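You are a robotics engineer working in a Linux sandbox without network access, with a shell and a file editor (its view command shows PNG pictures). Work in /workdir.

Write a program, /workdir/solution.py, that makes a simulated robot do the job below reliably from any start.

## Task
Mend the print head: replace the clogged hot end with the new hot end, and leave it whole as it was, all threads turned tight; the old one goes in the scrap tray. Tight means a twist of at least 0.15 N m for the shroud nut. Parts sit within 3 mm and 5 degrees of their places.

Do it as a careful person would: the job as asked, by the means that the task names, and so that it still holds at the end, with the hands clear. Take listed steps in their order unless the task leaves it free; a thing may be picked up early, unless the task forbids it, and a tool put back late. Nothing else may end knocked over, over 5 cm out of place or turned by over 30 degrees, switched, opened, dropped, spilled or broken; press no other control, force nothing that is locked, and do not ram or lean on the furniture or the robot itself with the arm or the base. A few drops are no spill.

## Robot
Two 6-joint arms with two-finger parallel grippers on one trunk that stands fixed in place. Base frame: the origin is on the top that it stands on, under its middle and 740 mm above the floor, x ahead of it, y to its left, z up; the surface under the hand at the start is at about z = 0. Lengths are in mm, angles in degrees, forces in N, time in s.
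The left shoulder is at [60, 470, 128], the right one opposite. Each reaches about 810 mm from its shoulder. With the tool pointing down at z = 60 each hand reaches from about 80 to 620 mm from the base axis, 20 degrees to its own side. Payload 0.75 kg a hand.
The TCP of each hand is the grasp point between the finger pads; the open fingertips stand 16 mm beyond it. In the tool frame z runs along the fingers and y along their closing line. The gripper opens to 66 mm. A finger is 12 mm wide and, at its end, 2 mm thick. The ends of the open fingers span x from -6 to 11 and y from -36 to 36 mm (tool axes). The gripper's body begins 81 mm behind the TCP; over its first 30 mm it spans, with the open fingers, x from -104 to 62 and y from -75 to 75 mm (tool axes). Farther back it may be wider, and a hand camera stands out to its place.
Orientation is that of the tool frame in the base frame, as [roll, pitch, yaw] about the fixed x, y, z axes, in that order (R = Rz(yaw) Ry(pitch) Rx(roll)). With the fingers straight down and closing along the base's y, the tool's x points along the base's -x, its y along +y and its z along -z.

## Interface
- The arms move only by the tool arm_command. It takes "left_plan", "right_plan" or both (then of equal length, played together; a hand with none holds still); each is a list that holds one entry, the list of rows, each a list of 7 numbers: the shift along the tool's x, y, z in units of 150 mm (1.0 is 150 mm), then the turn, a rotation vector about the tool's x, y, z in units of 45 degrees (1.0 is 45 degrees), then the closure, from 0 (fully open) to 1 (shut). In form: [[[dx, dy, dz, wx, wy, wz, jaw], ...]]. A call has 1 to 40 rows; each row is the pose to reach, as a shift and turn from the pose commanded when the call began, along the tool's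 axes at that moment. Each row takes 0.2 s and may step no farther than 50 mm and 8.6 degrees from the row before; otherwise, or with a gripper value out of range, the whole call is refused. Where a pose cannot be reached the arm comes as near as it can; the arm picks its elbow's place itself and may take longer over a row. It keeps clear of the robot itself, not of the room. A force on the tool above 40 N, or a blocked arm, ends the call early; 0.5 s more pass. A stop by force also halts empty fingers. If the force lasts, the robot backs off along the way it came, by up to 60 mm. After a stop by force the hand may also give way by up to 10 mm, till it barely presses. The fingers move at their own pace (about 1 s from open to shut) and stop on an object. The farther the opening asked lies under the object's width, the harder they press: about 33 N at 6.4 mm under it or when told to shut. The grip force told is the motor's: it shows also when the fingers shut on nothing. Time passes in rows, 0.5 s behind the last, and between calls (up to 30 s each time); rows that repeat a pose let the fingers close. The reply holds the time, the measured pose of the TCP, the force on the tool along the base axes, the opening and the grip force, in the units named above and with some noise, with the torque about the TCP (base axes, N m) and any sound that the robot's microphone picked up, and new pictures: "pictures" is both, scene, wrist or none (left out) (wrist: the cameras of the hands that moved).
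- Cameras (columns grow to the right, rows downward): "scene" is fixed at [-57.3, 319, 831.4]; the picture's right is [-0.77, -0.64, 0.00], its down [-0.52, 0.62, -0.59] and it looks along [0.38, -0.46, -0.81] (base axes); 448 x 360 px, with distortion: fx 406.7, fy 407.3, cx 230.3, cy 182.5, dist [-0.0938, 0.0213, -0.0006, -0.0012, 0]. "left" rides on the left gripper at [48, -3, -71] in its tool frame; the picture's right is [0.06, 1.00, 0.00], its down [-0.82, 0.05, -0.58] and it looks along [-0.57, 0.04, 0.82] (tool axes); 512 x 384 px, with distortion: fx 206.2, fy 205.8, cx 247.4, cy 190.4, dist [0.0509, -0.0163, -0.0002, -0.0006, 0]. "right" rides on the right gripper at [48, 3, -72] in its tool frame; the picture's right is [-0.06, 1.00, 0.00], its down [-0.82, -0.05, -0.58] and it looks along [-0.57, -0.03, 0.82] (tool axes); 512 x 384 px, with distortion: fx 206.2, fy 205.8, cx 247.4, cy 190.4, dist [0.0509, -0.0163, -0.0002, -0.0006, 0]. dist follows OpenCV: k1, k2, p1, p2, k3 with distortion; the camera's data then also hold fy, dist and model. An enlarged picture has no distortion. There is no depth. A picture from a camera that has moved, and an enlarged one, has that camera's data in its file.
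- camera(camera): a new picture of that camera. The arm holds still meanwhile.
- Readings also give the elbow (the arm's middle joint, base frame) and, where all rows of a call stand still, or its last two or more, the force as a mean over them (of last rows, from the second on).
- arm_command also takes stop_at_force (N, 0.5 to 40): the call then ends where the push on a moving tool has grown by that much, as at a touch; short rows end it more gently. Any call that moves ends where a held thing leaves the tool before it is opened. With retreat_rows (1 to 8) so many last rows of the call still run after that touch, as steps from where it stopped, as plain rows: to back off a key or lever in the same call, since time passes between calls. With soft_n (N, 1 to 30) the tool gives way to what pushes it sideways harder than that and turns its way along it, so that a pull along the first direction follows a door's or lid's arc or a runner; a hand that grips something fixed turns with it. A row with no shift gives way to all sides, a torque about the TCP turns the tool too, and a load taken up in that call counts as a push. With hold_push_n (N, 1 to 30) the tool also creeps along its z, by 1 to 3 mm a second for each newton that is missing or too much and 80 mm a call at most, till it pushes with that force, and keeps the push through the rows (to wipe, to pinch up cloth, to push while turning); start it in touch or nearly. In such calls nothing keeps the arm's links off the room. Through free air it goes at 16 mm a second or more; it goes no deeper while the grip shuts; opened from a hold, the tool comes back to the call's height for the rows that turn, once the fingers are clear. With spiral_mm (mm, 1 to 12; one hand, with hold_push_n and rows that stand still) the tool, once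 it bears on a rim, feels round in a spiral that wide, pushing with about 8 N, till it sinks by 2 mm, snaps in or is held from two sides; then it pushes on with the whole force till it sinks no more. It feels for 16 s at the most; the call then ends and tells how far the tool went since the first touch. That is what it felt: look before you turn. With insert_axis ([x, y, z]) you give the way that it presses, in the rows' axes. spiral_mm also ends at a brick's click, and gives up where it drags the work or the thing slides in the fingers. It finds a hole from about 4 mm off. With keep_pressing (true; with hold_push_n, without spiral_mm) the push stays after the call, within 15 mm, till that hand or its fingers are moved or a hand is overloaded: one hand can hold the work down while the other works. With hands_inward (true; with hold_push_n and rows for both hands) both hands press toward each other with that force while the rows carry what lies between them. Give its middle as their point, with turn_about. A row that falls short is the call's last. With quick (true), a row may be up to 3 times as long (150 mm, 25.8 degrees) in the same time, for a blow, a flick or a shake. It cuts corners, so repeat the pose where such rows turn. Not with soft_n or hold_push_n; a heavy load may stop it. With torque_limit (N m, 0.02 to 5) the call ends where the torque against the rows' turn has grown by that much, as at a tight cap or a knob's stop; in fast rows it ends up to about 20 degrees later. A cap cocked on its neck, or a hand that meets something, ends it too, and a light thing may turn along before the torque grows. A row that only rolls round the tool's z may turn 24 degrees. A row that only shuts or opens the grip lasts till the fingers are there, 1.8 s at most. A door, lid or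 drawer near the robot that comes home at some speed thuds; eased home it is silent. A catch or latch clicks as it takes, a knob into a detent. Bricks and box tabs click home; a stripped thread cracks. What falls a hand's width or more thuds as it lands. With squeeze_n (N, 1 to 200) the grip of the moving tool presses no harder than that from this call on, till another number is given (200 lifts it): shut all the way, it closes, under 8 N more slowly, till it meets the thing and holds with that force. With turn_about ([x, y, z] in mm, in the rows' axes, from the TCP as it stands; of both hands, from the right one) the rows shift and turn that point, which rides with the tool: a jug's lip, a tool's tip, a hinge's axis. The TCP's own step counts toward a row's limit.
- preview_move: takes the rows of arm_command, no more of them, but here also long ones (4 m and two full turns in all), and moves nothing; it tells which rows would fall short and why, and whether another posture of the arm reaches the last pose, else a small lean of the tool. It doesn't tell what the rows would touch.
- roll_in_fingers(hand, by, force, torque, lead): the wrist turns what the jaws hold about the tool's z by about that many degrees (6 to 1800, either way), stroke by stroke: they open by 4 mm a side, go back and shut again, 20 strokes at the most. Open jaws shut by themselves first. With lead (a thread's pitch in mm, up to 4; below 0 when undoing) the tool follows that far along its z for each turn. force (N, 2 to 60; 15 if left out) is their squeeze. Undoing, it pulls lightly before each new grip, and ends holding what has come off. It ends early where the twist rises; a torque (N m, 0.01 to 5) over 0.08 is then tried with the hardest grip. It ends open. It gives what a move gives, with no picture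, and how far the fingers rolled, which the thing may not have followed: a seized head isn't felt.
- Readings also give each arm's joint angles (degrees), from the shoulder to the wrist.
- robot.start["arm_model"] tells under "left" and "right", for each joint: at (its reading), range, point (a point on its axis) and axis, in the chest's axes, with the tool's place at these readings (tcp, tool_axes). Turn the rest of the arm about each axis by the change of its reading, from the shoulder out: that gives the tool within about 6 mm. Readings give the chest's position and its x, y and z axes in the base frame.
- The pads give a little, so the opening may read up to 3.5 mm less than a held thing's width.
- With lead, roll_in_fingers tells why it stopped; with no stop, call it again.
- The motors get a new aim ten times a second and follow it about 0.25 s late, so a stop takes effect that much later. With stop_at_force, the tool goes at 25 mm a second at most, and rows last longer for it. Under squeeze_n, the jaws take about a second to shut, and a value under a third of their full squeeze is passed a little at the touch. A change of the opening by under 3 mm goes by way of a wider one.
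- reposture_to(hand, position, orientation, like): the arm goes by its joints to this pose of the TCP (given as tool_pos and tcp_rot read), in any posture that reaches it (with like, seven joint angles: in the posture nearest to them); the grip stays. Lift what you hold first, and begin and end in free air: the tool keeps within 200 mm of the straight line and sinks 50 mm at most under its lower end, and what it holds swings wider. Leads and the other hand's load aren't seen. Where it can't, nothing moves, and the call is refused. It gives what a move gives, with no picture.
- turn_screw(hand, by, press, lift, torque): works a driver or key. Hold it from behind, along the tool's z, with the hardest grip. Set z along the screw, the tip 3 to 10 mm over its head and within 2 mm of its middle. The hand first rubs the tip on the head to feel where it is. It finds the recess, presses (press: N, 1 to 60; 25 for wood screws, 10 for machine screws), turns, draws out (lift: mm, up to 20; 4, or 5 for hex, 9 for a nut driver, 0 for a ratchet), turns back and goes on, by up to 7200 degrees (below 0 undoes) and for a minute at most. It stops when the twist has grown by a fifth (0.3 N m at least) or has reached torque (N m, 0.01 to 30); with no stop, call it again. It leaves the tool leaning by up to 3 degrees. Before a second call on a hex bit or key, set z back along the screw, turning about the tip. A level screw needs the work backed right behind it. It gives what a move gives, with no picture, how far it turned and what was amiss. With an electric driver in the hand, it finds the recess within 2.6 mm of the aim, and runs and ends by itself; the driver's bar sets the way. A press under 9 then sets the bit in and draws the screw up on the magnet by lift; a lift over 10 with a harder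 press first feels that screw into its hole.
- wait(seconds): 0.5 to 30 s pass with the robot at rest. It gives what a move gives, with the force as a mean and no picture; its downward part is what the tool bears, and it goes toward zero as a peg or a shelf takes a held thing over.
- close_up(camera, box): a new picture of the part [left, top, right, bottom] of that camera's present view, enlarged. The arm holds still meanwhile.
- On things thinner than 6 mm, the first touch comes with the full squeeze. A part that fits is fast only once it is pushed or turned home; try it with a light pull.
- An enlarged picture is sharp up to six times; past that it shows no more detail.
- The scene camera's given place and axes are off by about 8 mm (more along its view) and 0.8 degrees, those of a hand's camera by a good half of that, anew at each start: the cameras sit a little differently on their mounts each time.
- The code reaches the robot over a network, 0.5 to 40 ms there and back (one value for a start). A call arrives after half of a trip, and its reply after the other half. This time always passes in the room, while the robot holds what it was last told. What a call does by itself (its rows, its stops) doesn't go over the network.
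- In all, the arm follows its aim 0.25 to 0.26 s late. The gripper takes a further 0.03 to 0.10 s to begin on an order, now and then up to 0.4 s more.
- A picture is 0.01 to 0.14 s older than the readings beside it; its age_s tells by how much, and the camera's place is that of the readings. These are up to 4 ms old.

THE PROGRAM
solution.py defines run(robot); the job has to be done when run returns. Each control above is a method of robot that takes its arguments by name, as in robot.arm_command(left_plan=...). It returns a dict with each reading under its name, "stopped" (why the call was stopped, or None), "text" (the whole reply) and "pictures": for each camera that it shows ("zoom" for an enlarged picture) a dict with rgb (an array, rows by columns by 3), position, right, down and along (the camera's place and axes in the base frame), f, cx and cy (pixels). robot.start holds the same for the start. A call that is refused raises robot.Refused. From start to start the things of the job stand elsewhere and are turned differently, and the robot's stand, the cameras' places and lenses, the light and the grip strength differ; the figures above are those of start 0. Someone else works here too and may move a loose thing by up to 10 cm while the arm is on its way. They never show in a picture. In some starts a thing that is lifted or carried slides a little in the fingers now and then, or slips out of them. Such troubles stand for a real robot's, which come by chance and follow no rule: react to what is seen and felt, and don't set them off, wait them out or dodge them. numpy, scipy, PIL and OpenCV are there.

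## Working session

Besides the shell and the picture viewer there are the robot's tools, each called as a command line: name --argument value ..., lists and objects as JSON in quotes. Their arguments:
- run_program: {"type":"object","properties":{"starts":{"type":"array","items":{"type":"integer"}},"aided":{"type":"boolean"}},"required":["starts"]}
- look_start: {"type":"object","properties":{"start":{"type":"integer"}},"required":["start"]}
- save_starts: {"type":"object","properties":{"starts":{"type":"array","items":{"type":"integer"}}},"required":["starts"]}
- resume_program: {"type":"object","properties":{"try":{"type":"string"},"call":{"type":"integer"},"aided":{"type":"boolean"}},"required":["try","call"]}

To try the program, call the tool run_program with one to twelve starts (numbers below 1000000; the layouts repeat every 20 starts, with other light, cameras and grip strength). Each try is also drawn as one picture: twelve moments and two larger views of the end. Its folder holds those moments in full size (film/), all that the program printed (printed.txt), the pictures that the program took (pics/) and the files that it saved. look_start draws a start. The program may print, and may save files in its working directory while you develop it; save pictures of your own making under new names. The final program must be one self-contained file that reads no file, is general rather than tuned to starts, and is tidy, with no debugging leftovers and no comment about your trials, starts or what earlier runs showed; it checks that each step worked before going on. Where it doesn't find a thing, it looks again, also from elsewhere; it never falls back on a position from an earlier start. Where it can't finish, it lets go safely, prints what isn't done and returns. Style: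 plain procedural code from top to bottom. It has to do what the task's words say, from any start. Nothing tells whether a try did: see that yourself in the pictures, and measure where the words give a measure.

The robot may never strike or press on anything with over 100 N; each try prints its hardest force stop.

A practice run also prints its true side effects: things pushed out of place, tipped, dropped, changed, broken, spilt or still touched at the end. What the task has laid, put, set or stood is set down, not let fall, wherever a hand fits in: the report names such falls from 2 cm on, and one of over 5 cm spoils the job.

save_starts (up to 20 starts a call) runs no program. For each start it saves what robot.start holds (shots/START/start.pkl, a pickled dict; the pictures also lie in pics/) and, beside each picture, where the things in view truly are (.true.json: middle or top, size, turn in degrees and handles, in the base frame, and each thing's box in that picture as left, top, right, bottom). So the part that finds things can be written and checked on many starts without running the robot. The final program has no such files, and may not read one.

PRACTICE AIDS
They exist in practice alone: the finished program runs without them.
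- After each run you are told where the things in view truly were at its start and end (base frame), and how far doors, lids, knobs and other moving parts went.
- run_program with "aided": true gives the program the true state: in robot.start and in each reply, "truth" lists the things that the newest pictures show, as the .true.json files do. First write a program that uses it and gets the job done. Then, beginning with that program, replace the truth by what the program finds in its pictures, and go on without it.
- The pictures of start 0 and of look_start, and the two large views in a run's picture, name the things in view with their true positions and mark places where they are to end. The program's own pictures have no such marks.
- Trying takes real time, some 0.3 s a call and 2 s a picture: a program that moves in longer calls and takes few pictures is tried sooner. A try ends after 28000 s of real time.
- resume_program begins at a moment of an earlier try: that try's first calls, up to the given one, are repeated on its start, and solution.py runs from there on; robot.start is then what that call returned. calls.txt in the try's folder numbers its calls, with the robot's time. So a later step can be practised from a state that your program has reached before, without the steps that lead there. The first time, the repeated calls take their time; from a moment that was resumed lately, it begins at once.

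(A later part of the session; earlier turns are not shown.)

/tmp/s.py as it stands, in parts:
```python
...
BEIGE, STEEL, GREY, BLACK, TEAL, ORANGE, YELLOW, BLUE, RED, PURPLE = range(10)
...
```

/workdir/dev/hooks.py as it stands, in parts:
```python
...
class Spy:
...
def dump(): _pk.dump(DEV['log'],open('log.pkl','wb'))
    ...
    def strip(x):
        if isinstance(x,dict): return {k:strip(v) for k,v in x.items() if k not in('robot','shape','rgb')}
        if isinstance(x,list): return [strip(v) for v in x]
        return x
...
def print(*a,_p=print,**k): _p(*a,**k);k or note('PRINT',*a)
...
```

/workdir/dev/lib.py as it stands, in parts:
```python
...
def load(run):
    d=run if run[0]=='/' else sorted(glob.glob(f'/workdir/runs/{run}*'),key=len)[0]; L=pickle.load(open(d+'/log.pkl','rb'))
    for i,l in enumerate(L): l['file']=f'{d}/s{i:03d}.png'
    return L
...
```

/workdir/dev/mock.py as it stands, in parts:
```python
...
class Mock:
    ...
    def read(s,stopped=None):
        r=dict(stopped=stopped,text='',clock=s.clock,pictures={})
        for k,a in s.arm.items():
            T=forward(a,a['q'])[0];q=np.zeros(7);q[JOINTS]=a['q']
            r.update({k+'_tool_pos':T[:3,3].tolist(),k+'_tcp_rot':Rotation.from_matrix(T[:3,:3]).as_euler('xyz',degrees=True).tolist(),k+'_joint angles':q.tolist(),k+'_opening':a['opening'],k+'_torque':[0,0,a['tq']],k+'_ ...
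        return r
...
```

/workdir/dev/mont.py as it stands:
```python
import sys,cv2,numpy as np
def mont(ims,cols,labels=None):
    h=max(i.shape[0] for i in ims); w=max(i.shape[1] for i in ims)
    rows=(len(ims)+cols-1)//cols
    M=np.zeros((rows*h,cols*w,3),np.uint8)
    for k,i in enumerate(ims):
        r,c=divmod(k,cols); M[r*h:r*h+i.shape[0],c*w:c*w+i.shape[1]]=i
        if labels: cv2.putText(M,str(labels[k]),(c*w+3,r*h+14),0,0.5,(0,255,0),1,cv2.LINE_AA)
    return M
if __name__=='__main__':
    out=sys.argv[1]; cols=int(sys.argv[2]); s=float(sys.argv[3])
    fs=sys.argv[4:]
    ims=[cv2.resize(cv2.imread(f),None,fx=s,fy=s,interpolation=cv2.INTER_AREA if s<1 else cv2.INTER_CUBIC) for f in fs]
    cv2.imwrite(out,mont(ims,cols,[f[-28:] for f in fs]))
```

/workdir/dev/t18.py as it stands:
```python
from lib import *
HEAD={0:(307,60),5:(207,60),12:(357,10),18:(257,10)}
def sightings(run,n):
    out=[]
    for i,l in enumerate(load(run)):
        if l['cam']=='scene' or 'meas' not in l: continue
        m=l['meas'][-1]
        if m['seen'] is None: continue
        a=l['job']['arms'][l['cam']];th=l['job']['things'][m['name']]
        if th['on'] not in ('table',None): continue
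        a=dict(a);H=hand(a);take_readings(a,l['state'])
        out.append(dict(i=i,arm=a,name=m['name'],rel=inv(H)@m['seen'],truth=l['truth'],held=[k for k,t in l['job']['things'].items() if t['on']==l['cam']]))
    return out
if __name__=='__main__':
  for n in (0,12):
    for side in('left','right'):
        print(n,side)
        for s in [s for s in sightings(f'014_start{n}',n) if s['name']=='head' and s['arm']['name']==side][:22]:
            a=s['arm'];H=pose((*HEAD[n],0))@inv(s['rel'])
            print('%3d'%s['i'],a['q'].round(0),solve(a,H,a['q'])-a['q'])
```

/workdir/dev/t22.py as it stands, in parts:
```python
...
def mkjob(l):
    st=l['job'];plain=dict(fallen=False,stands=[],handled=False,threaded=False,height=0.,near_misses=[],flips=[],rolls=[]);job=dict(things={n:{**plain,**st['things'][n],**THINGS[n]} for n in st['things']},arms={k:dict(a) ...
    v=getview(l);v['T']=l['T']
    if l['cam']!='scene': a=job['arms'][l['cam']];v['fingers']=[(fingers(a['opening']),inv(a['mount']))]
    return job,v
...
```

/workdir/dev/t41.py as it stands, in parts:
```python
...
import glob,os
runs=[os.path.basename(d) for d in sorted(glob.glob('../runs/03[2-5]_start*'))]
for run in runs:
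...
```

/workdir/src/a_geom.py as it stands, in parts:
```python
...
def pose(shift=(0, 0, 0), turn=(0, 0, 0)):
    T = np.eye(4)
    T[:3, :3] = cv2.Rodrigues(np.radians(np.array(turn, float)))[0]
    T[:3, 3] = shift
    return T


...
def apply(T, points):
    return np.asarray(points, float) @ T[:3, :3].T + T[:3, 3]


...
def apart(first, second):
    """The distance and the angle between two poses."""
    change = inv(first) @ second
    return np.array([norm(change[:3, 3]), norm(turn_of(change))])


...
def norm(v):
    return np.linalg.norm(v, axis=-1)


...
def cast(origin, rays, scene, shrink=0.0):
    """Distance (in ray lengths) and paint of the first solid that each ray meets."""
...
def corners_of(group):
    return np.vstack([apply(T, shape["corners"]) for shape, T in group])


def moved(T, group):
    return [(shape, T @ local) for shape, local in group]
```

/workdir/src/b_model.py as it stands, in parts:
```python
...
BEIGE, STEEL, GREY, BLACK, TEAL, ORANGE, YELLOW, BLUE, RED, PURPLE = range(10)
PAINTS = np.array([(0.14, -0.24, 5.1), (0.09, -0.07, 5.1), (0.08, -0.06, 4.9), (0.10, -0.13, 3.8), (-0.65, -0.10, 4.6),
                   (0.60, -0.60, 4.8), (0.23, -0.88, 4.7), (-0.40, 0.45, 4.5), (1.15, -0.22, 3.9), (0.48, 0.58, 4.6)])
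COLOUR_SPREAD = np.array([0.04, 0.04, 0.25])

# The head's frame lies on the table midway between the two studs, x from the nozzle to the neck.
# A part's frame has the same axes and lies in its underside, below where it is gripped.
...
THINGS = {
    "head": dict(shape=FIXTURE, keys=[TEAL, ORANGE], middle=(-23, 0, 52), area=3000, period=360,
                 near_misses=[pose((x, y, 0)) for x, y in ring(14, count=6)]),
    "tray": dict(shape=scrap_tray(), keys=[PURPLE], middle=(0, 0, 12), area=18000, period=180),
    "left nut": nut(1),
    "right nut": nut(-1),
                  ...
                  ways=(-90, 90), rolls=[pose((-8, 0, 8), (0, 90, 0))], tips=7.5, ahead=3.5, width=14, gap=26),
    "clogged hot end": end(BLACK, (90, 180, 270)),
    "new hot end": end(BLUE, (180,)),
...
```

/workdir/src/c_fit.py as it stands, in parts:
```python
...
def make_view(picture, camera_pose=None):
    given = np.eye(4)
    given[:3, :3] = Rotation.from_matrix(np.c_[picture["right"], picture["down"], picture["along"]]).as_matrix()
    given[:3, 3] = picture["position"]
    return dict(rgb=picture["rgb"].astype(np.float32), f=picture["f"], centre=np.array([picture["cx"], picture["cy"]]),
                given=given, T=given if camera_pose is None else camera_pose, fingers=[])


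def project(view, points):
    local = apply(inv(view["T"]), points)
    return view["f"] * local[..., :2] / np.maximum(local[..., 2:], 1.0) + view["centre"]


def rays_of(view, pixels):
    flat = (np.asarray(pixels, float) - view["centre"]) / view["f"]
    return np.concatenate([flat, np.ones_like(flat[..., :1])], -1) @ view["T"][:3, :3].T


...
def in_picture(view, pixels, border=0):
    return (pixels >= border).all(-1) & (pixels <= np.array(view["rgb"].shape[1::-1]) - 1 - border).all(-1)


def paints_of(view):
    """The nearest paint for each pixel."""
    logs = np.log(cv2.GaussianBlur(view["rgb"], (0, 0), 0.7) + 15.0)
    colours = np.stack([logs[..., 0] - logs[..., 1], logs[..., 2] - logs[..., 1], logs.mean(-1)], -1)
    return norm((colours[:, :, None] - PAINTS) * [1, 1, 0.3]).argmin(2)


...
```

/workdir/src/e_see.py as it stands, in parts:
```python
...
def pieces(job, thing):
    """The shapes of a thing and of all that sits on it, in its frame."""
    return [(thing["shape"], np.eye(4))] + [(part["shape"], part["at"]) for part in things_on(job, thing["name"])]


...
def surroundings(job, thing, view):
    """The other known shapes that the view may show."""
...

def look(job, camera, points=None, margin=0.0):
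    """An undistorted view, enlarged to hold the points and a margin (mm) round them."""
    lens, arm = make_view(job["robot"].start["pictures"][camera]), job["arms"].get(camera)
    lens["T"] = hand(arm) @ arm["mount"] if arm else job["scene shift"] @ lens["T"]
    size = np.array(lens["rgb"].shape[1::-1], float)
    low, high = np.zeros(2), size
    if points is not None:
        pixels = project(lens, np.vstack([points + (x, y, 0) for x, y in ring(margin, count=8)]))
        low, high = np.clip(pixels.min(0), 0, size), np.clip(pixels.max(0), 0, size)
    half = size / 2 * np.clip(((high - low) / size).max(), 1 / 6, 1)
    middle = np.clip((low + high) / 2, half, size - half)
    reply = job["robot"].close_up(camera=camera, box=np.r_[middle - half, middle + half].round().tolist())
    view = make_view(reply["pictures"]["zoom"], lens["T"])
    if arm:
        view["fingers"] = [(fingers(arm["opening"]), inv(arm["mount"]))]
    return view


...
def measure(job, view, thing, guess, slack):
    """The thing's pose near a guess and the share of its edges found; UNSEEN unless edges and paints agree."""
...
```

View /workdir/dev/m1.png

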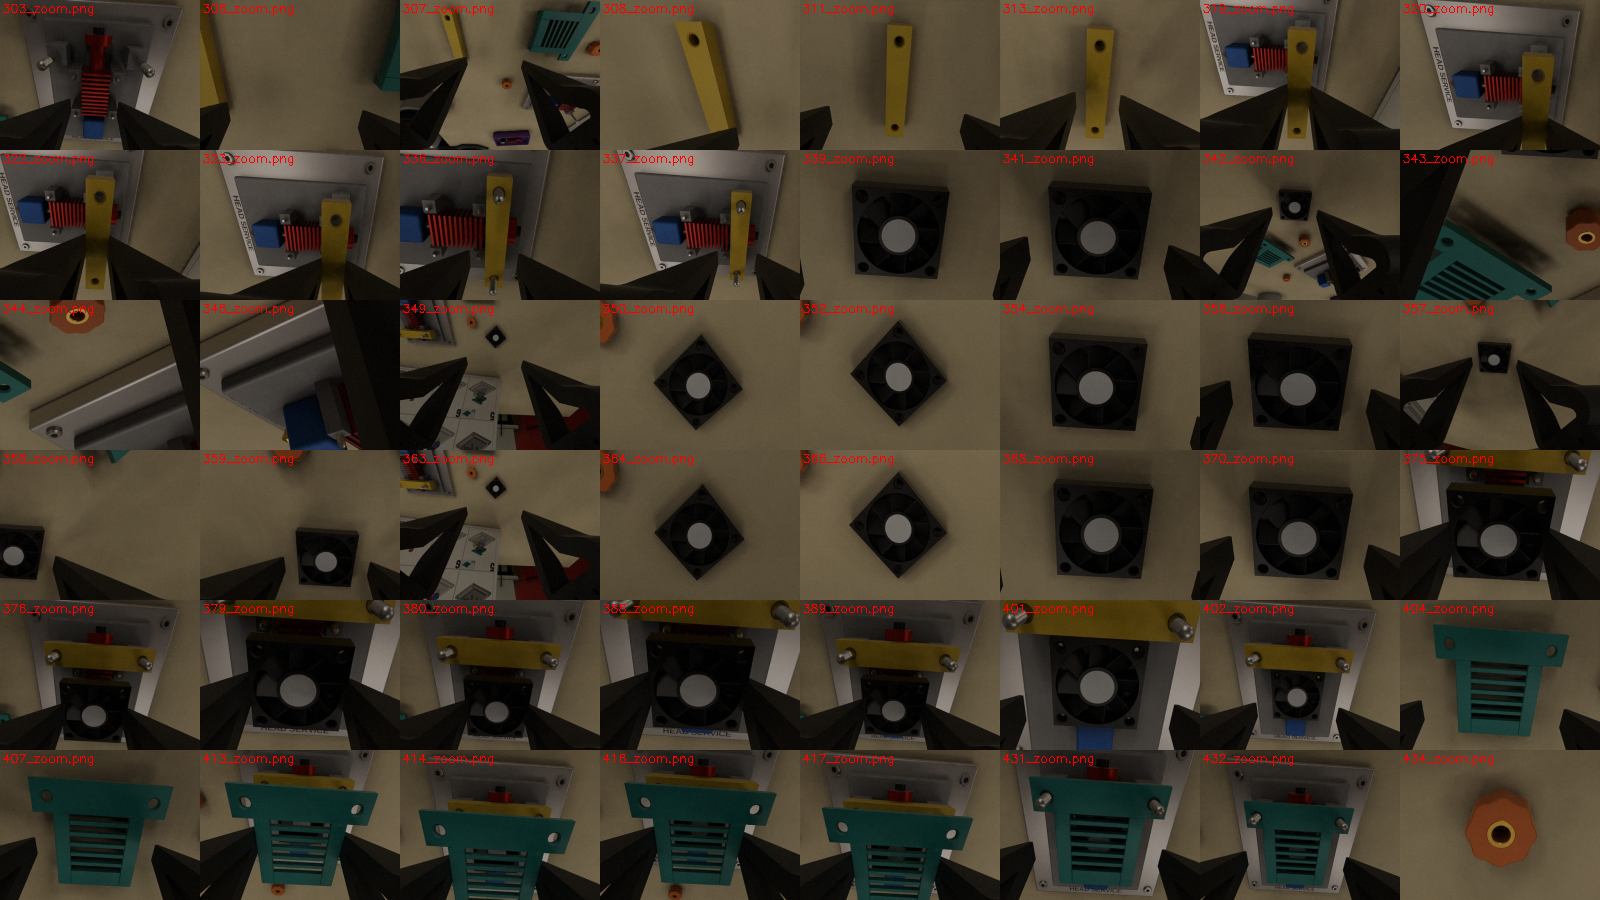

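```bash
cd /workdir/dev; cat > t42.py <<'P'
from t22 import *
import glob,os
COL=np.array([(150,200,230),(200,200,200),(120,120,120),(0,0,0),(160,160,0),(0,140,255),(0,255,255),(255,80,0),(0,0,255),(200,0,160)],np.uint8)
ims=[]
for n in (339,341,342,356):
    im=cv2.imread(f'../runs/036_start207/pics/{n}_zoom.png');v=dict(rgb=im[:,:,::-1].astype(np.float32))
    ims.append(cv2.resize(np.vstack([im,COL[paints_of(v)]]),(400,600)))
cv2.imwrite('m1.png',np.hstack(ims))
def feat(rgb):
    l=np.log(rgb+15.);return np.stack([l[...,0]-l[...,1],l[...,2]-l[...,1],l.mean(-1)],-1)
for d in sorted(glob.glob('../runs/03[236]_start*')+glob.glob('../runs/035_start55')):
    out=[]
    for f in ('002_zoom','005_zoom','000_left','000_right','000_scene'):
        im=cv2.imread(f'{d}/pics/{f}.png')
        if im is None: out.append('-');continue
        rgb=im[:,:,::-1].astype(np.float32);p=paints_of(dict(rgb=rgb))
        m=np.median(rgb[p==BEIGE],0);out.append('%s %.2f'%(m.astype(int),(p==BEIGE).mean()))
    print(d[8:],*out,sep=' | ')
P
python t42.py
```

```text
032_start100 | [147 134 102] 0.80 | [187 169 134] 0.74 | [176 161 125] 0.42 | [232 210 170] 0.38 | [166 158 126] 0.44
032_start101 | [162 141 103] 0.70 | [196 170 124] 0.81 | [194 169 125] 0.42 | [214 185 136] 0.57 | [182 157 119] 0.41
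032_start102 | [159 142 109] 0.79 | [160 145 111] 0.82 | [173 154 121] 0.39 | [214 194 150] 0.44 | [186 166 124] 0.49
032_start103 | [122 109  83] 0.81 | [181 159 121] 0.76 | [152 136 106] 0.42 | [213 187 145] 0.36 | [187 166 132] 0.40
032_start104 | [178 156 119] 0.82 | [204 176 134] 0.78 | [227 200 153] 0.47 | [222 193 146] 0.38 | [213 186 139] 0.51
032_start105 | [183 163 129] 0.83 | [179 162 129] 0.83 | [226 200 160] 0.29 | [193 176 140] 0.32 | [208 192 154] 0.34
032_start106 | [145 132 106] 0.77 | [161 142 113] 0.65 | [181 164 134] 0.36 | [182 161 128] 0.34 | [177 161 133] 0.27
032_start107 | [181 155 115] 0.81 | [152 130  94] 0.77 | [233 201 151] 0.47 | [185 158 117] 0.42 | [166 144 107] 0.40
032_start108 | [-9223372036854775808 -9223372036854775808 -9223372036854775808] 0.00 | [143 135 109] 0.65 | [117 101  74] 0.00 | [174 164 134] 0.27 | [176 157 121] 0.41
032_start109 | [186 165 131] 0.82 | [208 183 146] 0.67 | [230 205 163] 0.46 | [230 203 162] 0.40 | [232 214 176] 0.38
032_start110 | [204 180 133] 0.79 | [185 165 124] 0.69 | [244 216 161] 0.50 | [213 191 145] 0.40 | [194 171 135] 0.42
032_start111 | [177 156 122] 0.76 | [190 167 130] 0.69 | [207 183 145] 0.41 | [201 177 138] 0.39 | [221 192 152] 0.40
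033_start112 | [168 151 121] 0.77 | [191 165 127] 0.71 | [198 179 145] 0.38 | [226 197 153] 0.45 | [207 193 157] 0.36
033_start113 | [144 136 109] 0.71 | [194 175 141] 0.73 | [201 190 154] 0.35 | [221 200 160] 0.36 | [188 173 139] 0.37
033_start114 | [167 152 116] 0.78 | [166 147 112] 0.78 | [209 190 148] 0.42 | [198 176 135] 0.45 | [215 189 144] 0.44
033_start115 | [195 169 130] 0.78 | [215 189 146] 0.74 | [234 203 158] 0.43 | [239 213 163] 0.47 | [205 186 147] 0.40
033_start116 | [175 160 118] 0.81 | [177 157 116] 0.64 | [217 198 149] 0.43 | [194 172 129] 0.39 | [207 178 131] 0.47
033_start117 | [160 142 102] 0.75 | [207 190 148] 0.85 | [215 190 141] 0.43 | [233 214 167] 0.47 | [227 202 153] 0.54
033_start118 | [181 153 114] 0.82 | [216 179 131] 0.81 | [212 180 136] 0.42 | [220 182 137] 0.50 | [221 191 147] 0.46
033_start119 | [152 136  98] 0.68 | [183 157 111] 0.71 | [187 167 124] 0.40 | [219 189 141] 0.58 | [190 167 128] 0.54
033_start120 | [166 142 104] 0.84 | [203 166 117] 0.78 | [203 174 130] 0.43 | [206 172 128] 0.56 | [203 175 131] 0.41
033_start123 | [179 157 117] 0.80 | [201 171 124] 0.76 | [212 186 140] 0.40 | [231 199 147] 0.37 | [209 184 137] 0.47
033_start125 | [177 159 128] 0.82 | [196 172 135] 0.78 | [224 203 163] 0.32 | [212 188 147] 0.32 | [230 207 156] 0.36
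033_start128 | [147 133  98] 0.77 | [150 128  94] 0.76 | [185 168 127] 0.37 | [178 152 114] 0.44 | [169 151 114] 0.37
035_start55 | [200 170 131] 0.77 | [180 165 134] 0.69 | [242 206 160] 0.45 | [216 200 163] 0.39 | [222 197 158] 0.43
036_start200 | [169 141 103] 0.84 | [169 149 111] 0.74 | [198 166 124] 0.50 | [202 179 135] 0.41 | [197 167 125] 0.43
036_start201 | [211 186 143] 0.75 | [211 190 148] 0.83 | [253 232 179] 0.42 | [253 239 185] 0.40 | [213 189 144] 0.40
036_start202 | [137 120  88] 0.79 | [161 144 107] 0.77 | [171 152 113] 0.42 | [180 160 120] 0.49 | [184 165 123] 0.48
036_start203 | [170 155 113] 0.82 | [167 148 110] 0.79 | [206 187 139] 0.45 | [195 172 130] 0.38 | [201 180 137] 0.40
036_start204 | [171 160 124] 0.83 | [202 178 135] 0.78 | [185 173 137] 0.43 | [224 197 151] 0.37 | [238 206 157] 0.46
036_start205 | [192 171 130] 0.82 | [201 181 141] 0.82 | [252 227 172] 0.36 | [221 202 157] 0.27 | [227 210 162] 0.39
036_start206 | [144 132 103] 0.79 | [159 131  98] 0.69 | [171 158 124] 0.39 | [194 160 122] 0.35 | [178 154 115] 0.43
036_start207 | [104  91  67] 0.79 | [166 147 110] 0.74 | [122 108  81] 0.42 | [185 164 125] 0.43 | [185 158 117] 0.57
036_start208 | [151 135 104] 0.77 | [172 158 125] 0.75 | [200 178 140] 0.39 | [211 194 155] 0.41 | [201 174 136] 0.38
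036_start209 | [181 155 109] 0.81 | [177 159 115] 0.71 | [216 187 134] 0.60 | [206 186 137] 0.42 | [169 145 103] 0.54
036_start210 | [145 130  96] 0.81 | [171 142 103] 0.64 | [166 148 110] 0.46 | [212 177 131] 0.40 | [204 176 127] 0.54
036_start211 | [134 112  83] 0.79 | [181 153 113] 0.68 | [161 135 101] 0.40 | [215 181 136] 0.42 | [191 165 127] 0.41
numpy/_core/fromnumeric.py:3860: RuntimeWarning: Mean of empty slice.
  return _methods._mean(a, axis=axis, dtype=dtype,
numpy/_core/_methods.py:136: RuntimeWarning: invalid value encountered in divide
  ret = um.true_divide(
/workdir/dev/t42.py:17: RuntimeWarning: invalid value encountered in cast
  m=np.median(rgb[p==BEIGE],0);out.append('%s %.2f'%(m.astype(int),(p==BEIGE).mean()))
```

View /workdir/dev/m1.png

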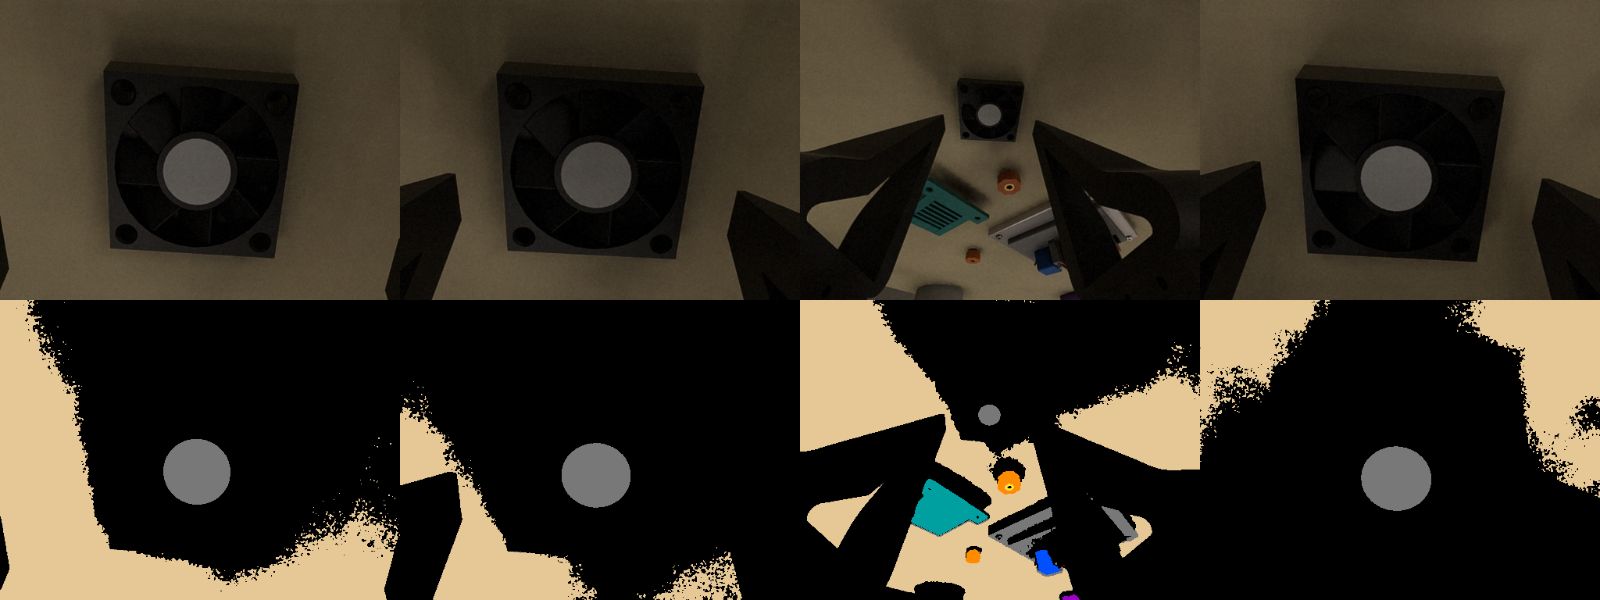

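```bash
cd /workdir/dev; head -30 t18.py | cut -c1-200; cat > t43.py <<'P'
from t22 import *
import glob,os,json
def startview(d,cam):
    j=json.load(open(f'{d}/pics/000_{cam}.json'));j['rgb']=cv2.imread(f'{d}/pics/000_{cam}.png')[:,:,::-1];return make_view(j)
def table(view,full=False):
    pixels = project(view, [(x, y, 0) for x in range(60, 301, 10) for y in range(-300, 301, 10)])
    pixels = pixels[in_picture(view, pixels)].round().astype(int)
    colours = view["rgb"][pixels[:, 1], pixels[:, 0]]
    light = colours.sum(1);k=light > 0.6 * np.percentile(light, 90)
    return (np.median(colours[k],0),k.sum(),k.mean()) if full else np.median(colours[k],0)
if __name__=='__main__':
    R=[]
    for d in sorted(glob.glob('../runs/03[236]_start*')):
        r=[table(startview(d,c),True) for c in('left','right','scene')]
        cal=[]
        for f in ('002_zoom','005_zoom'):
            rgb=cv2.imread(f'{d}/pics/{f}.png')[:,:,::-1].reshape(-1,3).astype(float);l=rgb.sum(1);cal.append(np.median(rgb[l>0.6*np.percentile(l,90)],0))
        R.append(np.r_[np.log(r[0][0]),np.log(r[1][0]),np.log(r[2][0]),np.log(cal[0]/r[0][0]),np.log(cal[1]/r[1][0]),[x[1] for x in r],[x[2] for x in r]])
    R=np.array(R);print(np.exp(R[:,:9].mean(0)),'\n',R[:,:9].std(0),'\n',R[:,9:15].mean(0),R[:,9:15].std(0),R[:,15:].min(0))
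    for k in (0,3,6,9,12): print(k,(R[:,k]-R[:,k+1]).std().round(3),(R[:,k+2]-R[:,k+1]).std().round(3))
P
python t43.py
```

```text
from lib import *
HEAD={0:(307,60),5:(207,60),12:(357,10),18:(257,10)}
def sightings(run,n):
    out=[]
    for i,l in enumerate(load(run)):
        if l['cam']=='scene' or 'meas' not in l: continue
        m=l['meas'][-1]
        if m['seen'] is None: continue
        a=l['job']['arms'][l['cam']];th=l['job']['things'][m['name']]
        if th['on'] not in ('table',None): continue
        a=dict(a);H=hand(a);take_readings(a,l['state'])
        out.append(dict(i=i,arm=a,name=m['name'],rel=inv(H)@m['seen'],truth=l['truth'],held=[k for k,t in l['job']['things'].items() if t['on']==l['cam']]))
    return out
if __name__=='__main__':
  for n in (0,12):
    for side in('left','right'):
        print(n,side)
        for s in [s for s in sightings(f'014_start{n}',n) if s['name']=='head' and s['arm']['name']==side][:22]:
            a=s['arm'];H=pose((*HEAD[n],0))@inv(s['rel'])
            print('%3d'%s['i'],a['q'].round(0),solve(a,H,a['q'])-a['q'])
[205.43 183.89 143.25 208.69 184.16 145.3  206.94 183.66 140.87] 
 [0.15 0.15 0.15 0.11 0.12 0.11 0.1  0.1  0.11] 
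 [-0.24 -0.24 -0.27 -0.14 -0.14 -0.18] [0.05 0.05 0.06 0.07 0.08 0.08] [110.   167.   961.     0.73   0.54   0.67]
0 0.03 0.035
3 0.035 0.041
6 0.028 0.036
9 0.012 0.012
12 0.01 0.036
```

```bash
cd /workdir/dev; cat > t44.py <<'P'
from t43 import *
def A(view):
    return np.median(view['rgb'][paints_of(view)<=GREY],0)
def B(view):
    pixels = project(view, np.mgrid[60:400:10, -400:401:10, :1].reshape(3, -1).T)
    columns, rows = pixels[in_picture(view, pixels)].round().astype(int).T
    return np.median(view['rgb'][rows,columns][paints_of(view)[rows,columns]<=GREY],0)
ds=sorted(glob.glob('../runs/03[2-6]_start*'))
for name,f in (('T',table),('A',A),('B',B)):
    R=[]
    for d in ds:
        r=[f(startview(d,c)) for c in('left','right','scene')]
        cal=[A(dict(rgb=cv2.imread(f'{d}/pics/{n}.png')[:,:,::-1].astype(np.float32))) for n in('002_zoom','005_zoom')]
        R.append(np.log(np.r_[r[0],r[1],r[2],cal[0]/r[0],cal[1]/r[1]]))
    R=np.array(R);print(name,np.exp(R[:,:9].mean(0)))
    for k in (6,9,12):
        c=np.c_[R[:,k]-R[:,k+1],R[:,k+2]-R[:,k+1],R[:,k+1]];e=np.abs(c-c.mean(0));print('  ',k,'%.3f %.3f %.3f'%tuple(c.std(0)),'max %.3f %.3f %.3f'%tuple(e.max(0)),ds[e[:,1].argmax()][8:])
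P
python t44.py; grep -n "def getview" -A6 lib.py; head -8 lib.py
```

```text
T [208.12 186.71 145.82 210.   185.77 146.87 206.56 183.24 141.04]
   6 0.033 0.040 0.105 max 0.109 0.084 0.207 036_start210
   9 0.016 0.012 0.059 max 0.078 0.028 0.163 034_start38
   12 0.013 0.034 0.077 max 0.043 0.096 0.198 033_start123
A [193.85 175.52 139.5  196.51 176.92 141.14 174.12 158.54 128.56]
   6 0.037 0.051 0.088 max 0.143 0.120 0.207 034_start38
   9 0.010 0.017 0.051 max 0.031 0.037 0.141 035_start50
   12 0.012 0.020 0.063 max 0.026 0.050 0.173 036_start205
B [200.63 179.28 139.04 209.03 185.42 143.32 202.36 179.19 137.77]
   6 0.034 0.039 0.105 max 0.120 0.082 0.196 036_start210
   9 0.014 0.010 0.055 max 0.082 0.022 0.147 036_start207
   12 0.013 0.015 0.058 max 0.049 0.068 0.145 036_start205
10:def getview(l):
11-    p=dict(l['pic']); p['rgb']=cv2.imread(l['file'])[:,:,::-1]
12-    if 'dist' in p:
13-        K=np.array([[p['f'],0,p['cx']],[0,p['fy'],p['cy']],[0,0,1]]);K2=K.copy();K2[1,1]=p['f']
14-        p['rgb']=cv2.undistort(np.ascontiguousarray(p['rgb']),K,np.array(p['dist']),None,K2)
15-    return make_view(p)
16-def rpose(r,h):
import glob,pickle,sys,os
sys.path.insert(0,'/workdir/dev')
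from mont import mont
for _f in sorted(glob.glob('/workdir/src/[a-y]_*.py')): exec(compile(open(_f).read(),_f,'exec'))
np.set_printoptions(precision=2,suppress=True,linewidth=220)
def load(run):
    d=run if run[0]=='/' else sorted(glob.glob(f'/workdir/runs/{run}*'),key=len)[0]; L=pickle.load(open(d+'/log.pkl','rb'))
    for i,l in enumerate(L): l['file']=f'{d}/s{i:03d}.png'
```

```bash
cd /workdir; python - <<'P'
def sub(f,a,b):
    s=open(f).read(); assert s.count(a)==1,(f,a,s.count(a)); open(f,'w').write(s.replace(a,b))
if 'white_balance' not in open('src/e_see.py').read():
    sub('src/b_model.py','''COLOUR_SPREAD = np.array([0.04, 0.04, 0.25])
''','''COLOUR_SPREAD = np.array([0.04, 0.04, 0.25])
LIT_TABLE_RGB = np.array([204, 181, 140])
''')
    sub('src/e_see.py','''def look(job, camera, points=None, margin=0.0):
    """An undistorted view, enlarged to hold the points and a margin (mm) round them."""
    lens, arm = make_view(job["robot"].start["pictures"][camera]), job["arms"].get(camera)
''','''def white_balance(view):
    """The factors that give the table its usual colour and brightness in this view's camera."""
    pixels = project(view, np.mgrid[60:400:10, -400:401:10, :1].reshape(3, -1).T)
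    columns, rows = pixels[in_picture(view, pixels)].round().astype(int).T
    pale = np.isin(paints_of(view)[rows, columns], (BEIGE, STEEL, GREY))
    return LIT_TABLE_RGB / np.median(view["rgb"][rows, columns][pale], 0) if pale.any() else 1


def look(job, camera, points=None, margin=0.0):
    """An undistorted view, enlarged to hold the points and a margin (mm) round them."""
    lens, arm = make_view(job["robot"].start["pictures"][camera]), job["arms"].get(camera)
    balance = white_balance(lens)
''')
    sub('src/e_see.py','''    view = make_view(reply["pictures"]["zoom"], lens["T"])
''','''    view = make_view(reply["pictures"]["zoom"], lens["T"])
    view["rgb"] *= balance
''')
P
cd dev; cat > t45.py <<'P'
# cache, for accepted measurements: pixel colours, drawn paints -> quick study of the classifier
from t43 import *
runs=[os.path.basename(d) for d in sorted(glob.glob('../runs/03[2-5]_start*'))]+['038_start55']
runs=runs[int(sys.argv[1])::2];C=[]
for run in runs:
    L=load(run);src='../runs/'+run.replace('038','035');G={c:white_balance(startview(src,c)) for c in('left','right','scene')}
    for i,l in enumerate(L[:150]):
        ms=[m for m in l.get('meas',[]) if m['seen'] is not None]
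        if not ms or (ms[0]['name']=='head' and i>25) or ('nut' in ms[0]['name'] and i%4): continue
        m=ms[0];job,v=mkjob(l)
        for k,t in job['things'].items(): t['name']=k
        t=job['things'][m['name']];group=pieces(job,t);T=m['seen']
        eye,spread=v['T'][:3,3],project(v,apply(T,corners_of(group)));low,high=spread.min(0),spread.max(0)
        px=np.stack(np.meshgrid(*np.linspace(1.15*low-0.15*high,1.15*high-0.15*low,40).T),-1);px=px[in_picture(v,px)].round().astype(int)
        rays=rays_of(v,px);front,known=cast(eye,rays,surroundings(job,t,v)+moved(v['T'],v['fingers']));d,drawn=cast(eye,rays,moved(T,group))
        C.append(dict(run=run,i=i,cam=l['cam'],name=m['name'],on=t['on'],gain=G[l['cam']],rgb=cv2.GaussianBlur(v['rgb'],(0,0),0.7)[px[:,1],px[:,0]],known=known.astype(np.int8),drawn=drawn.astype(np.int8),vis=d<front,bare=np.isinf(d)&np.isinf(front)))
pickle.dump(C,open('c45_%s.pkl'%sys.argv[1],'wb'))
P
export OMP_NUM_THREADS=1 OPENBLAS_NUM_THREADS=1; time (python t45.py 0 & python t45.py 1; wait)
cat > t46.py <<'P'
from lib import *
import collections
C=pickle.load(open('c45_0.pkl','rb'))+pickle.load(open('c45_1.pkl','rb'))
def feat(rgb):
    l=np.log(rgb+15.);return np.stack([l[...,0]-l[...,1],l[...,2]-l[...,1],l.mean(-1)],-1)
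def ov(c,bal,P=PAINTS):
    p=norm((feat(c['rgb']*(c['gain'] if bal else 1))[:,None]-P)*[1,1,.3]).argmin(1);keys=THINGS[c['name']]['keys']
    there=(p==keys[0])&(p!=c['known']);here,second=(c['vis']&(c['drawn']==k) for k in(keys[0],keys[-1]))
    return (here&(p==keys[0])).sum()/max(1,(here|there).sum())*min(1,((p[second]==keys[-1]).sum()+2)/(0.4*second.sum()+2)), ((p[second]==keys[-1]).sum()+1)/(second.sum()+1)
def report(bal,P=PAINTS,only=None):
    R=collections.defaultdict(list)
    for c in C:
        if not only or c['name'] in only: R[c['name'].replace('left ','').replace('right ','')].append(ov(c,bal,P))
    for k,r in sorted(R.items()): print('  %-16s'%k,len(r),np.percentile(np.array(r)[:,0],[0,1,5,50]),np.percentile(np.array(r)[:,1],[0,1,5,50]))
if __name__=='__main__':
    for bal in (0,1): print('balanced',bal);report(bal)
    for bal in (0,1):
        for n in('fan','clogged hot end'):
            a=[np.percentile(feat(c['rgb']*(c['gain'] if bal else 1))[c['vis']&(c['drawn']==BLACK),2],60) for c in C if c['name']==n and (c['vis']&(c['drawn']==BLACK)).sum()>20]
            print(bal,n,'black L',np.percentile(a,[1,50,95,99,100]))
        a=np.array([np.percentile(feat(c['rgb']*(c['gain'] if bal else 1))[c['bare']],[50,30],axis=0)[[0,0,1],[0,1,2]] for c in C if c['name']=='fan' and c['bare'].sum()>100 and c['on'] in('table','astray')])
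        print(bal,'table near fan',np.percentile(a,[0,1,5,50,100],axis=0).T)
P
python t46.py
```

```text
balanced 0
  clamp            352 [0.7  0.88 0.9  0.94] [0.78 0.9  0.91 0.96]
  clogged hot end  383 [0.51 0.63 0.79 0.91] [0.23 0.3  0.61 0.77]
  fan              368 [0.58 0.65 0.77 0.89] [0.65 0.72 0.81 0.95]
  head             268 [0.74 0.8  0.82 0.89] [0.53 0.6  0.86 0.97]
  new hot end      390 [0.69 0.71 0.78 0.92] [0.73 0.81 0.83 0.95]
  nut              218 [0.75 0.79 0.85 0.88] [0.89 0.92 0.94 0.99]
  shroud           371 [0.77 0.81 0.89 0.94] [0.77 0.82 0.89 0.95]
  tray             242 [0.73 0.75 0.83 0.97] [0.79 0.85 0.91 0.99]
balanced 1
  clamp            352 [0.72 0.89 0.9  0.94] [0.8  0.9  0.92 0.97]
  clogged hot end  383 [0.68 0.75 0.79 0.91] [0.44 0.59 0.63 0.77]
  fan              368 [0.62 0.7  0.81 0.9 ] [0.69 0.8  0.88 0.96]
  head             268 [0.76 0.78 0.83 0.9 ] [0.66 0.79 0.88 0.97]
  new hot end      390 [0.67 0.72 0.79 0.92] [0.71 0.81 0.83 0.94]
  nut              218 [0.75 0.8  0.85 0.88] [0.88 0.92 0.95 0.99]
  shroud           371 [0.69 0.79 0.89 0.94] [0.69 0.8  0.89 0.95]
  tray             242 [0.73 0.75 0.83 0.97] [0.8  0.88 0.92 0.98]
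0 fan black L [3.3  3.69 4.05 4.18 4.24]
0 clogged hot end black L [3.69 4.05 4.32 4.45 4.81]
0 table near fan [[ 0.03  0.06  0.06  0.11  0.16]
 [-0.31 -0.31 -0.31 -0.24 -0.15]
 [ 4.39  4.41  4.58  4.78  5.18]]
1 fan black L [3.35 3.67 4.   4.07 4.18]
1 clogged hot end black L [3.73 4.04 4.24 4.37 4.84]
1 table near fan [[ 0.11  0.11  0.11  0.12  0.19]
 [-0.26 -0.26 -0.26 -0.25 -0.23]
 [ 4.56  4.6   4.63  4.76  5.14]]
real	0m51.562s
user	1m33.562s
sys	0m5.814s
```

```bash
cd /workdir/dev; cat > t47.py <<'P'
from t46 import *
for n in('fan','shroud','clogged hot end','new hot end'):
    r=sorted([(round(float(ov(c,1)[0]),2),round(float(ov(c,0)[0]),2),c['run'],c['i'],c['cam'],c['on']) for c in C if c['name']==n],key=lambda x:x[0]);print(n,r[:5])
for L in (3.7,3.8,3.9,4.0):
    P=PAINTS.copy();P[BLACK,2]=L;print(L);report(1,P,('fan','clogged hot end'))
for k in range(10):
    a=np.vstack([feat(c['rgb']*c['gain'])[c['vis']&(c['drawn']==k)][::7] for c in C]) if k else None
    if k: print(k,PAINTS[k],np.median(a,0))
P
python t47.py; cat > t48.py <<'P'
from t43 import *
COL=np.array([(150,200,230),(200,200,200),(120,120,120),(0,0,0),(160,160,0),(0,140,255),(0,255,255),(255,80,0),(0,0,255),(200,0,160)],np.uint8)
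ims=[]
for d,cam,f in [('036_start207','left','036_start207/pics/341_zoom.png'),('036_start207','left','036_start207/pics/342_zoom.png'),('036_start207','left','036_start207/pics/356_zoom.png'),('035_start55','right','038_start55/s016.png'),('035_start55','right','038_start55/s004.png')]:
    v=dict(rgb=cv2.imread('../runs/'+f)[:,:,::-1].astype(np.float32));v['rgb']*=white_balance(startview('../runs/'+d,cam))
    ims.append(cv2.resize(np.vstack([v['rgb'].clip(0,255).astype(np.uint8)[:,:,::-1],COL[paints_of(v)]]),(320,480)))
cv2.imwrite('m1.png',np.hstack(ims))
P
python t48.py
```

```text
fan [(0.62, 0.6, '035_start57', 51, 'left', None), (0.62, 0.6, '035_start57', 53, 'left', 'astray'), (0.66, 0.66, '032_start105', 55, 'left', 'table'), (0.67, 0.58, '035_start50', 105, 'left', None), (0.71, 0.68, '035_start50', 106, 'left', 'astray')]
shroud [(0.69, 0.77, '034_start38', 108, 'left', 'left'), (0.75, 0.77, '035_start50', 89, 'left', 'astray'), (0.78, 0.81, '035_start50', 53, 'left', 'left'), (0.79, 0.81, '035_start50', 84, 'left', 'astray'), (0.79, 0.81, '035_start50', 92, 'left', 'left')]
clogged hot end [(0.68, 0.68, '035_start43', 145, 'scene', None), (0.72, 0.73, '035_start43', 147, 'right', None), (0.75, 0.74, '035_start57', 98, 'left', None), (0.75, 0.72, '035_start57', 99, 'left', 'astray'), (0.75, 0.75, '035_start57', 149, 'left', None)]
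new hot end [(0.67, 0.7, '033_start120', 25, 'right', 'table'), (0.69, 0.69, '034_start31', 87, 'left', None), (0.7, 0.71, '032_start111', 26, 'right', None), (0.71, 0.71, '034_start31', 95, 'left', None), (0.72, 0.73, '032_start106', 21, 'scene', None)]
3.7
  clogged hot end  383 [0.68 0.75 0.79 0.91] [0.34 0.43 0.62 0.77]
  fan              368 [0.64 0.68 0.8  0.9 ] [0.67 0.76 0.84 0.94]
3.8
  clogged hot end  383 [0.68 0.75 0.79 0.91] [0.44 0.59 0.63 0.77]
  fan              368 [0.62 0.7  0.81 0.9 ] [0.69 0.8  0.88 0.96]
3.9
  clogged hot end  383 [0.68 0.75 0.79 0.91] [0.59 0.6  0.63 0.78]
  fan              368 [0.61 0.69 0.81 0.9 ] [0.71 0.85 0.91 0.97]
4.0
  clogged hot end  383 [0.68 0.75 0.8  0.91] [0.59 0.6  0.64 0.78]
  fan              368 [0.6  0.69 0.81 0.9 ] [0.83 0.89 0.92 0.97]
1 [ 0.09 -0.07  5.1 ] [ 0.07 -0.07  5.01]
2 [ 0.08 -0.06  4.9 ] [ 0.05 -0.06  4.63]
3 [ 0.1  -0.13  3.8 ] [ 0.06 -0.07  3.64]
4 [-0.65 -0.1   4.6 ] [-0.64 -0.08  4.41]
5 [ 0.6 -0.6  4.8] [ 0.61 -0.59  4.47]
6 [ 0.23 -0.88  4.7 ] [ 0.21 -0.96  4.62]
7 [-0.4   0.45  4.5 ] [-0.37  0.43  4.42]
8 [ 1.15 -0.22  3.9 ] [ 1.12 -0.18  3.78]
9 [0.48 0.58 4.6 ] [0.43 0.57 4.47]
```

View /workdir/dev/m1.png

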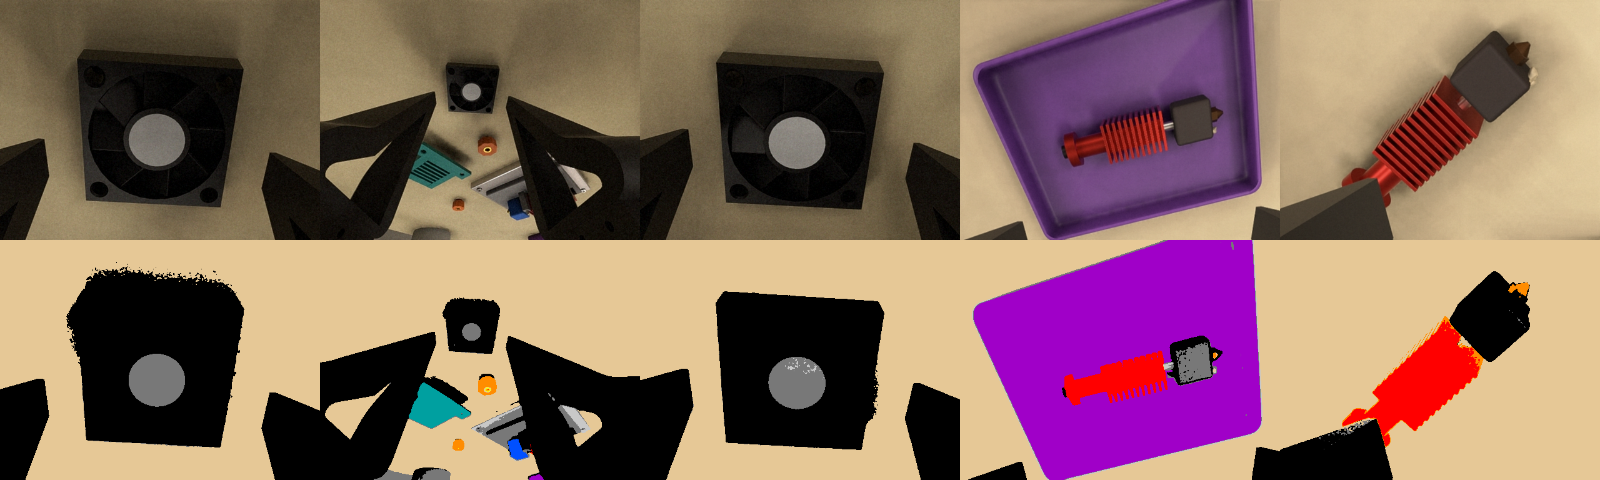

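```bash
cd /workdir/dev; export OMP_NUM_THREADS=1 OPENBLAS_NUM_THREADS=1; cat > t49.py <<'P'
from t46 import *
for B in ((0.10,-0.13,3.8),(0.06,-0.07,3.8),(0.06,-0.07,3.9),(0.06,-0.07,3.95),(0.06,-0.05,4.0)):
    P=PAINTS.copy();P[BLACK]=B;print(B);report(1,P,('fan','clogged hot end','new hot end','shroud'))
P
python t49.py; cat > t50.py <<'P'
# re-measure logged pictures with the balance and a new black; compare with the logged results
from t43 import *
import collections
runs=['032_start103','032_start108','032_start109','032_start110','033_start115','032_start105'][int(sys.argv[1])::2]
R=collections.defaultdict(list);old=PAINTS[BLACK].copy()
for run in runs:
    L=load(run);G={c:white_balance(startview('../runs/'+run,c)) for c in('left','right','scene')}
    for i,l in enumerate(L):
        ms=[m for m in l.get('meas',[]) if m['seen'] is not None]
        if not ms or (i>110 and i%5): continue
        m=ms[0];job,v=mkjob(l)
        for k,t in job['things'].items(): t['name']=k
        t=job['things'][m['name']]
        PAINTS[BLACK]=old;a,sa=measure(job,v,t,m['guess'],m['slack'])
        PAINTS[BLACK]=(0.06,-0.07,3.9);v['rgb']*=G[l['cam']];b,sb=measure(job,v,t,m['guess'],m['slack'])
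        if a is None or b is None: print('NONE',run,i,m['name'],sa,sb);continue
        d=apart(a@pose(t['middle']),b@pose(t['middle']));R[m['name'][-7:].strip()].append((sa,sb,*d))
        if d[0]>0.6 and l['cam']!='scene': print('far',run,i,m['name'],t['on'],d,sa,sb)
for k,r in R.items(): r=np.array(r);print(k,len(r),'mean',r.mean(0),'min share',r.min(0)[:2],'p95',np.percentile(r[:,2:],95,axis=0))
P
time (python t50.py 0 > o0.txt & python t50.py 1 > o1.txt; wait); cat o0.txt o1.txt
```

```text
(0.1, -0.13, 3.8)
  clogged hot end  383 [0.68 0.75 0.79 0.91] [0.44 0.59 0.63 0.77]
  fan              368 [0.62 0.7  0.81 0.9 ] [0.69 0.8  0.88 0.96]
  new hot end      390 [0.67 0.72 0.79 0.92] [0.71 0.81 0.83 0.94]
  shroud           371 [0.69 0.79 0.89 0.94] [0.69 0.8  0.89 0.95]
(0.06, -0.07, 3.8)
  clogged hot end  383 [0.68 0.75 0.8  0.91] [0.45 0.58 0.62 0.77]
  fan              368 [0.62 0.72 0.81 0.91] [0.69 0.84 0.89 0.96]
  new hot end      390 [0.67 0.72 0.79 0.92] [0.7  0.79 0.83 0.94]
  shroud           371 [0.66 0.77 0.88 0.94] [0.66 0.78 0.89 0.94]
(0.06, -0.07, 3.9)
  clogged hot end  383 [0.68 0.75 0.8  0.91] [0.53 0.59 0.63 0.77]
  fan              368 [0.61 0.73 0.81 0.92] [0.75 0.88 0.91 0.96]
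  new hot end      390 [0.67 0.72 0.79 0.92] [0.7  0.8  0.83 0.94]
  shroud           371 [0.66 0.77 0.88 0.94] [0.66 0.77 0.88 0.94]
(0.06, -0.07, 3.95)
  clogged hot end  383 [0.68 0.75 0.8  0.91] [0.59 0.6  0.63 0.78]
  fan              368 [0.61 0.73 0.8  0.91] [0.81 0.89 0.91 0.97]
  new hot end      390 [0.67 0.72 0.79 0.92] [0.7  0.8  0.83 0.94]
  shroud           371 [0.66 0.77 0.88 0.94] [0.66 0.77 0.88 0.94]
(0.06, -0.05, 4.0)
  clogged hot end  383 [0.68 0.75 0.8  0.91] [0.58 0.6  0.63 0.77]
  fan              368 [0.6  0.74 0.79 0.91] [0.85 0.89 0.91 0.97]
  new hot end      390 [0.67 0.71 0.79 0.92] [0.7  0.8  0.83 0.94]
  shroud           371 [0.67 0.77 0.88 0.94] [0.67 0.77 0.88 0.94]
head 116 mean [0.9  0.9  0.01 0.01] min share [0.82 0.82] p95 [0.02 0.02]
tray 18 mean [0.9  0.9  0.02 0.01] min share [0.73 0.72] p95 [0.07 0.06]
hot end 53 mean [0.91 0.9  0.1  0.06] min share [0.7 0.7] p95 [0.26 0.16]
ght nut 18 mean [0.88 0.88 0.   0.03] min share [0.8 0.8] p95 [0.02 0.11]
eft nut 27 mean [0.9  0.9  0.01 0.21] min share [0.8  0.78] p95 [0.05 1.61]
shroud 27 mean [0.88 0.89 0.01 0.02] min share [0.81 0.81] p95 [0.01 0.03]
fan 30 mean [0.95 0.92 0.12 0.1 ] min share [0.88 0.82] p95 [0.31 0.25]
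clamp 27 mean [0.91 0.91 0.03 0.06] min share [0.78 0.79] p95 [0.09 0.18]
far 032_start110 49 clamp head [0.78 0.8 ] 0.8311488493388065 0.9013947468428798
far 032_start105 93 clamp astray [0.71 0.69] 0.9638513417623302 0.9111632213168215
head 102 mean [0.92 0.92 0.02 0.01] min share [0.83 0.83] p95 [0.07 0.02]
tray 47 mean [0.88 0.89 0.01 0.01] min share [0.7 0.7] p95 [0.02 0.02]
hot end 45 mean [0.9  0.9  0.06 0.05] min share [0.62 0.62] p95 [0.2  0.13]
ght nut 18 mean [0.9  0.89 0.01 0.03] min share [0.8 0.8] p95 [0.02 0.08]
eft nut 23 mean [0.92 0.92 0.01 0.02] min share [0.87 0.85] p95 [0.01 0.06]
shroud 23 mean [0.89 0.89 0.01 0.02] min share [0.82 0.82] p95 [0.03 0.04]
fan 27 mean [0.95 0.92 0.12 0.08] min share [0.85 0.82] p95 [0.41 0.23]
clamp 24 mean [0.93 0.93 0.12 0.14] min share [0.83 0.85] p95 [0.63 0.66]
real	1m44.107s
user	3m2.746s
sys	0m21.325s
```

```bash
cd /workdir; sed -i 's/(0.10, -0.13, 3.8)/(0.08, -0.10, 3.9)/' src/b_model.py; grep -n "^PAINTS" src/b_model.py; cat src/[a-y]_*.py > solution.py; python -c "import solution"; awk 'length>120' solution.py; diff solution.py old/solution_036.py
```

```text
7:PAINTS = np.array([(0.14, -0.24, 5.1), (0.09, -0.07, 5.1), (0.08, -0.06, 4.9), (0.08, -0.10, 3.9), (-0.65, -0.10, 4.6),
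150c150
< PAINTS = np.array([(0.14, -0.24, 5.1), (0.09, -0.07, 5.1), (0.08, -0.06, 4.9), (0.08, -0.10, 3.9), (-0.65, -0.10, 4.6),
---
> PAINTS = np.array([(0.14, -0.24, 5.1), (0.09, -0.07, 5.1), (0.08, -0.06, 4.9), (0.10, -0.13, 3.8), (-0.65, -0.10, 4.6),
153d152
< LIT_TABLE_RGB = np.array([204, 181, 140])
481,484d479
< class Lost(Setback):
<     """A search from all round found nothing."""
< 
< 
743,750d737
< def white_balance(view):
<     """The factors that give the table its usual colour and brightness in this view's camera."""
<     pixels = project(view, np.mgrid[60:400:10, -400:401:10, :1].reshape(3, -1).T)
<     columns, rows = pixels[in_picture(view, pixels)].round().astype(int).T
<     pale = np.isin(paints_of(view)[rows, columns], (BEIGE, STEEL, GREY))
<     return LIT_TABLE_RGB / np.median(view["rgb"][rows, columns][pale], 0) if pale.any() else 1
< 
< 
754d740
<     balance = white_balance(lens)
765d750
<     view["rgb"] *= balance
1125c1110
<     if seen is None or norm(apply(seen, thing["middle"]) - apply(first, thing["middle"])) > 8:
---
>     if seen is None or apart(first, seen)[0] > 8:
1162c1147
<     raise Lost("the %s is nowhere to be seen" % thing["name"])
---
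>     raise Setback("the %s is nowhere to be seen" % thing["name"])
1434,1435c1419
<     patience = 20
<     while patience > 0:
---
>     for _ in range(20):
1445d1428
<             patience -= 5 if isinstance(setback, Lost) else 1
```

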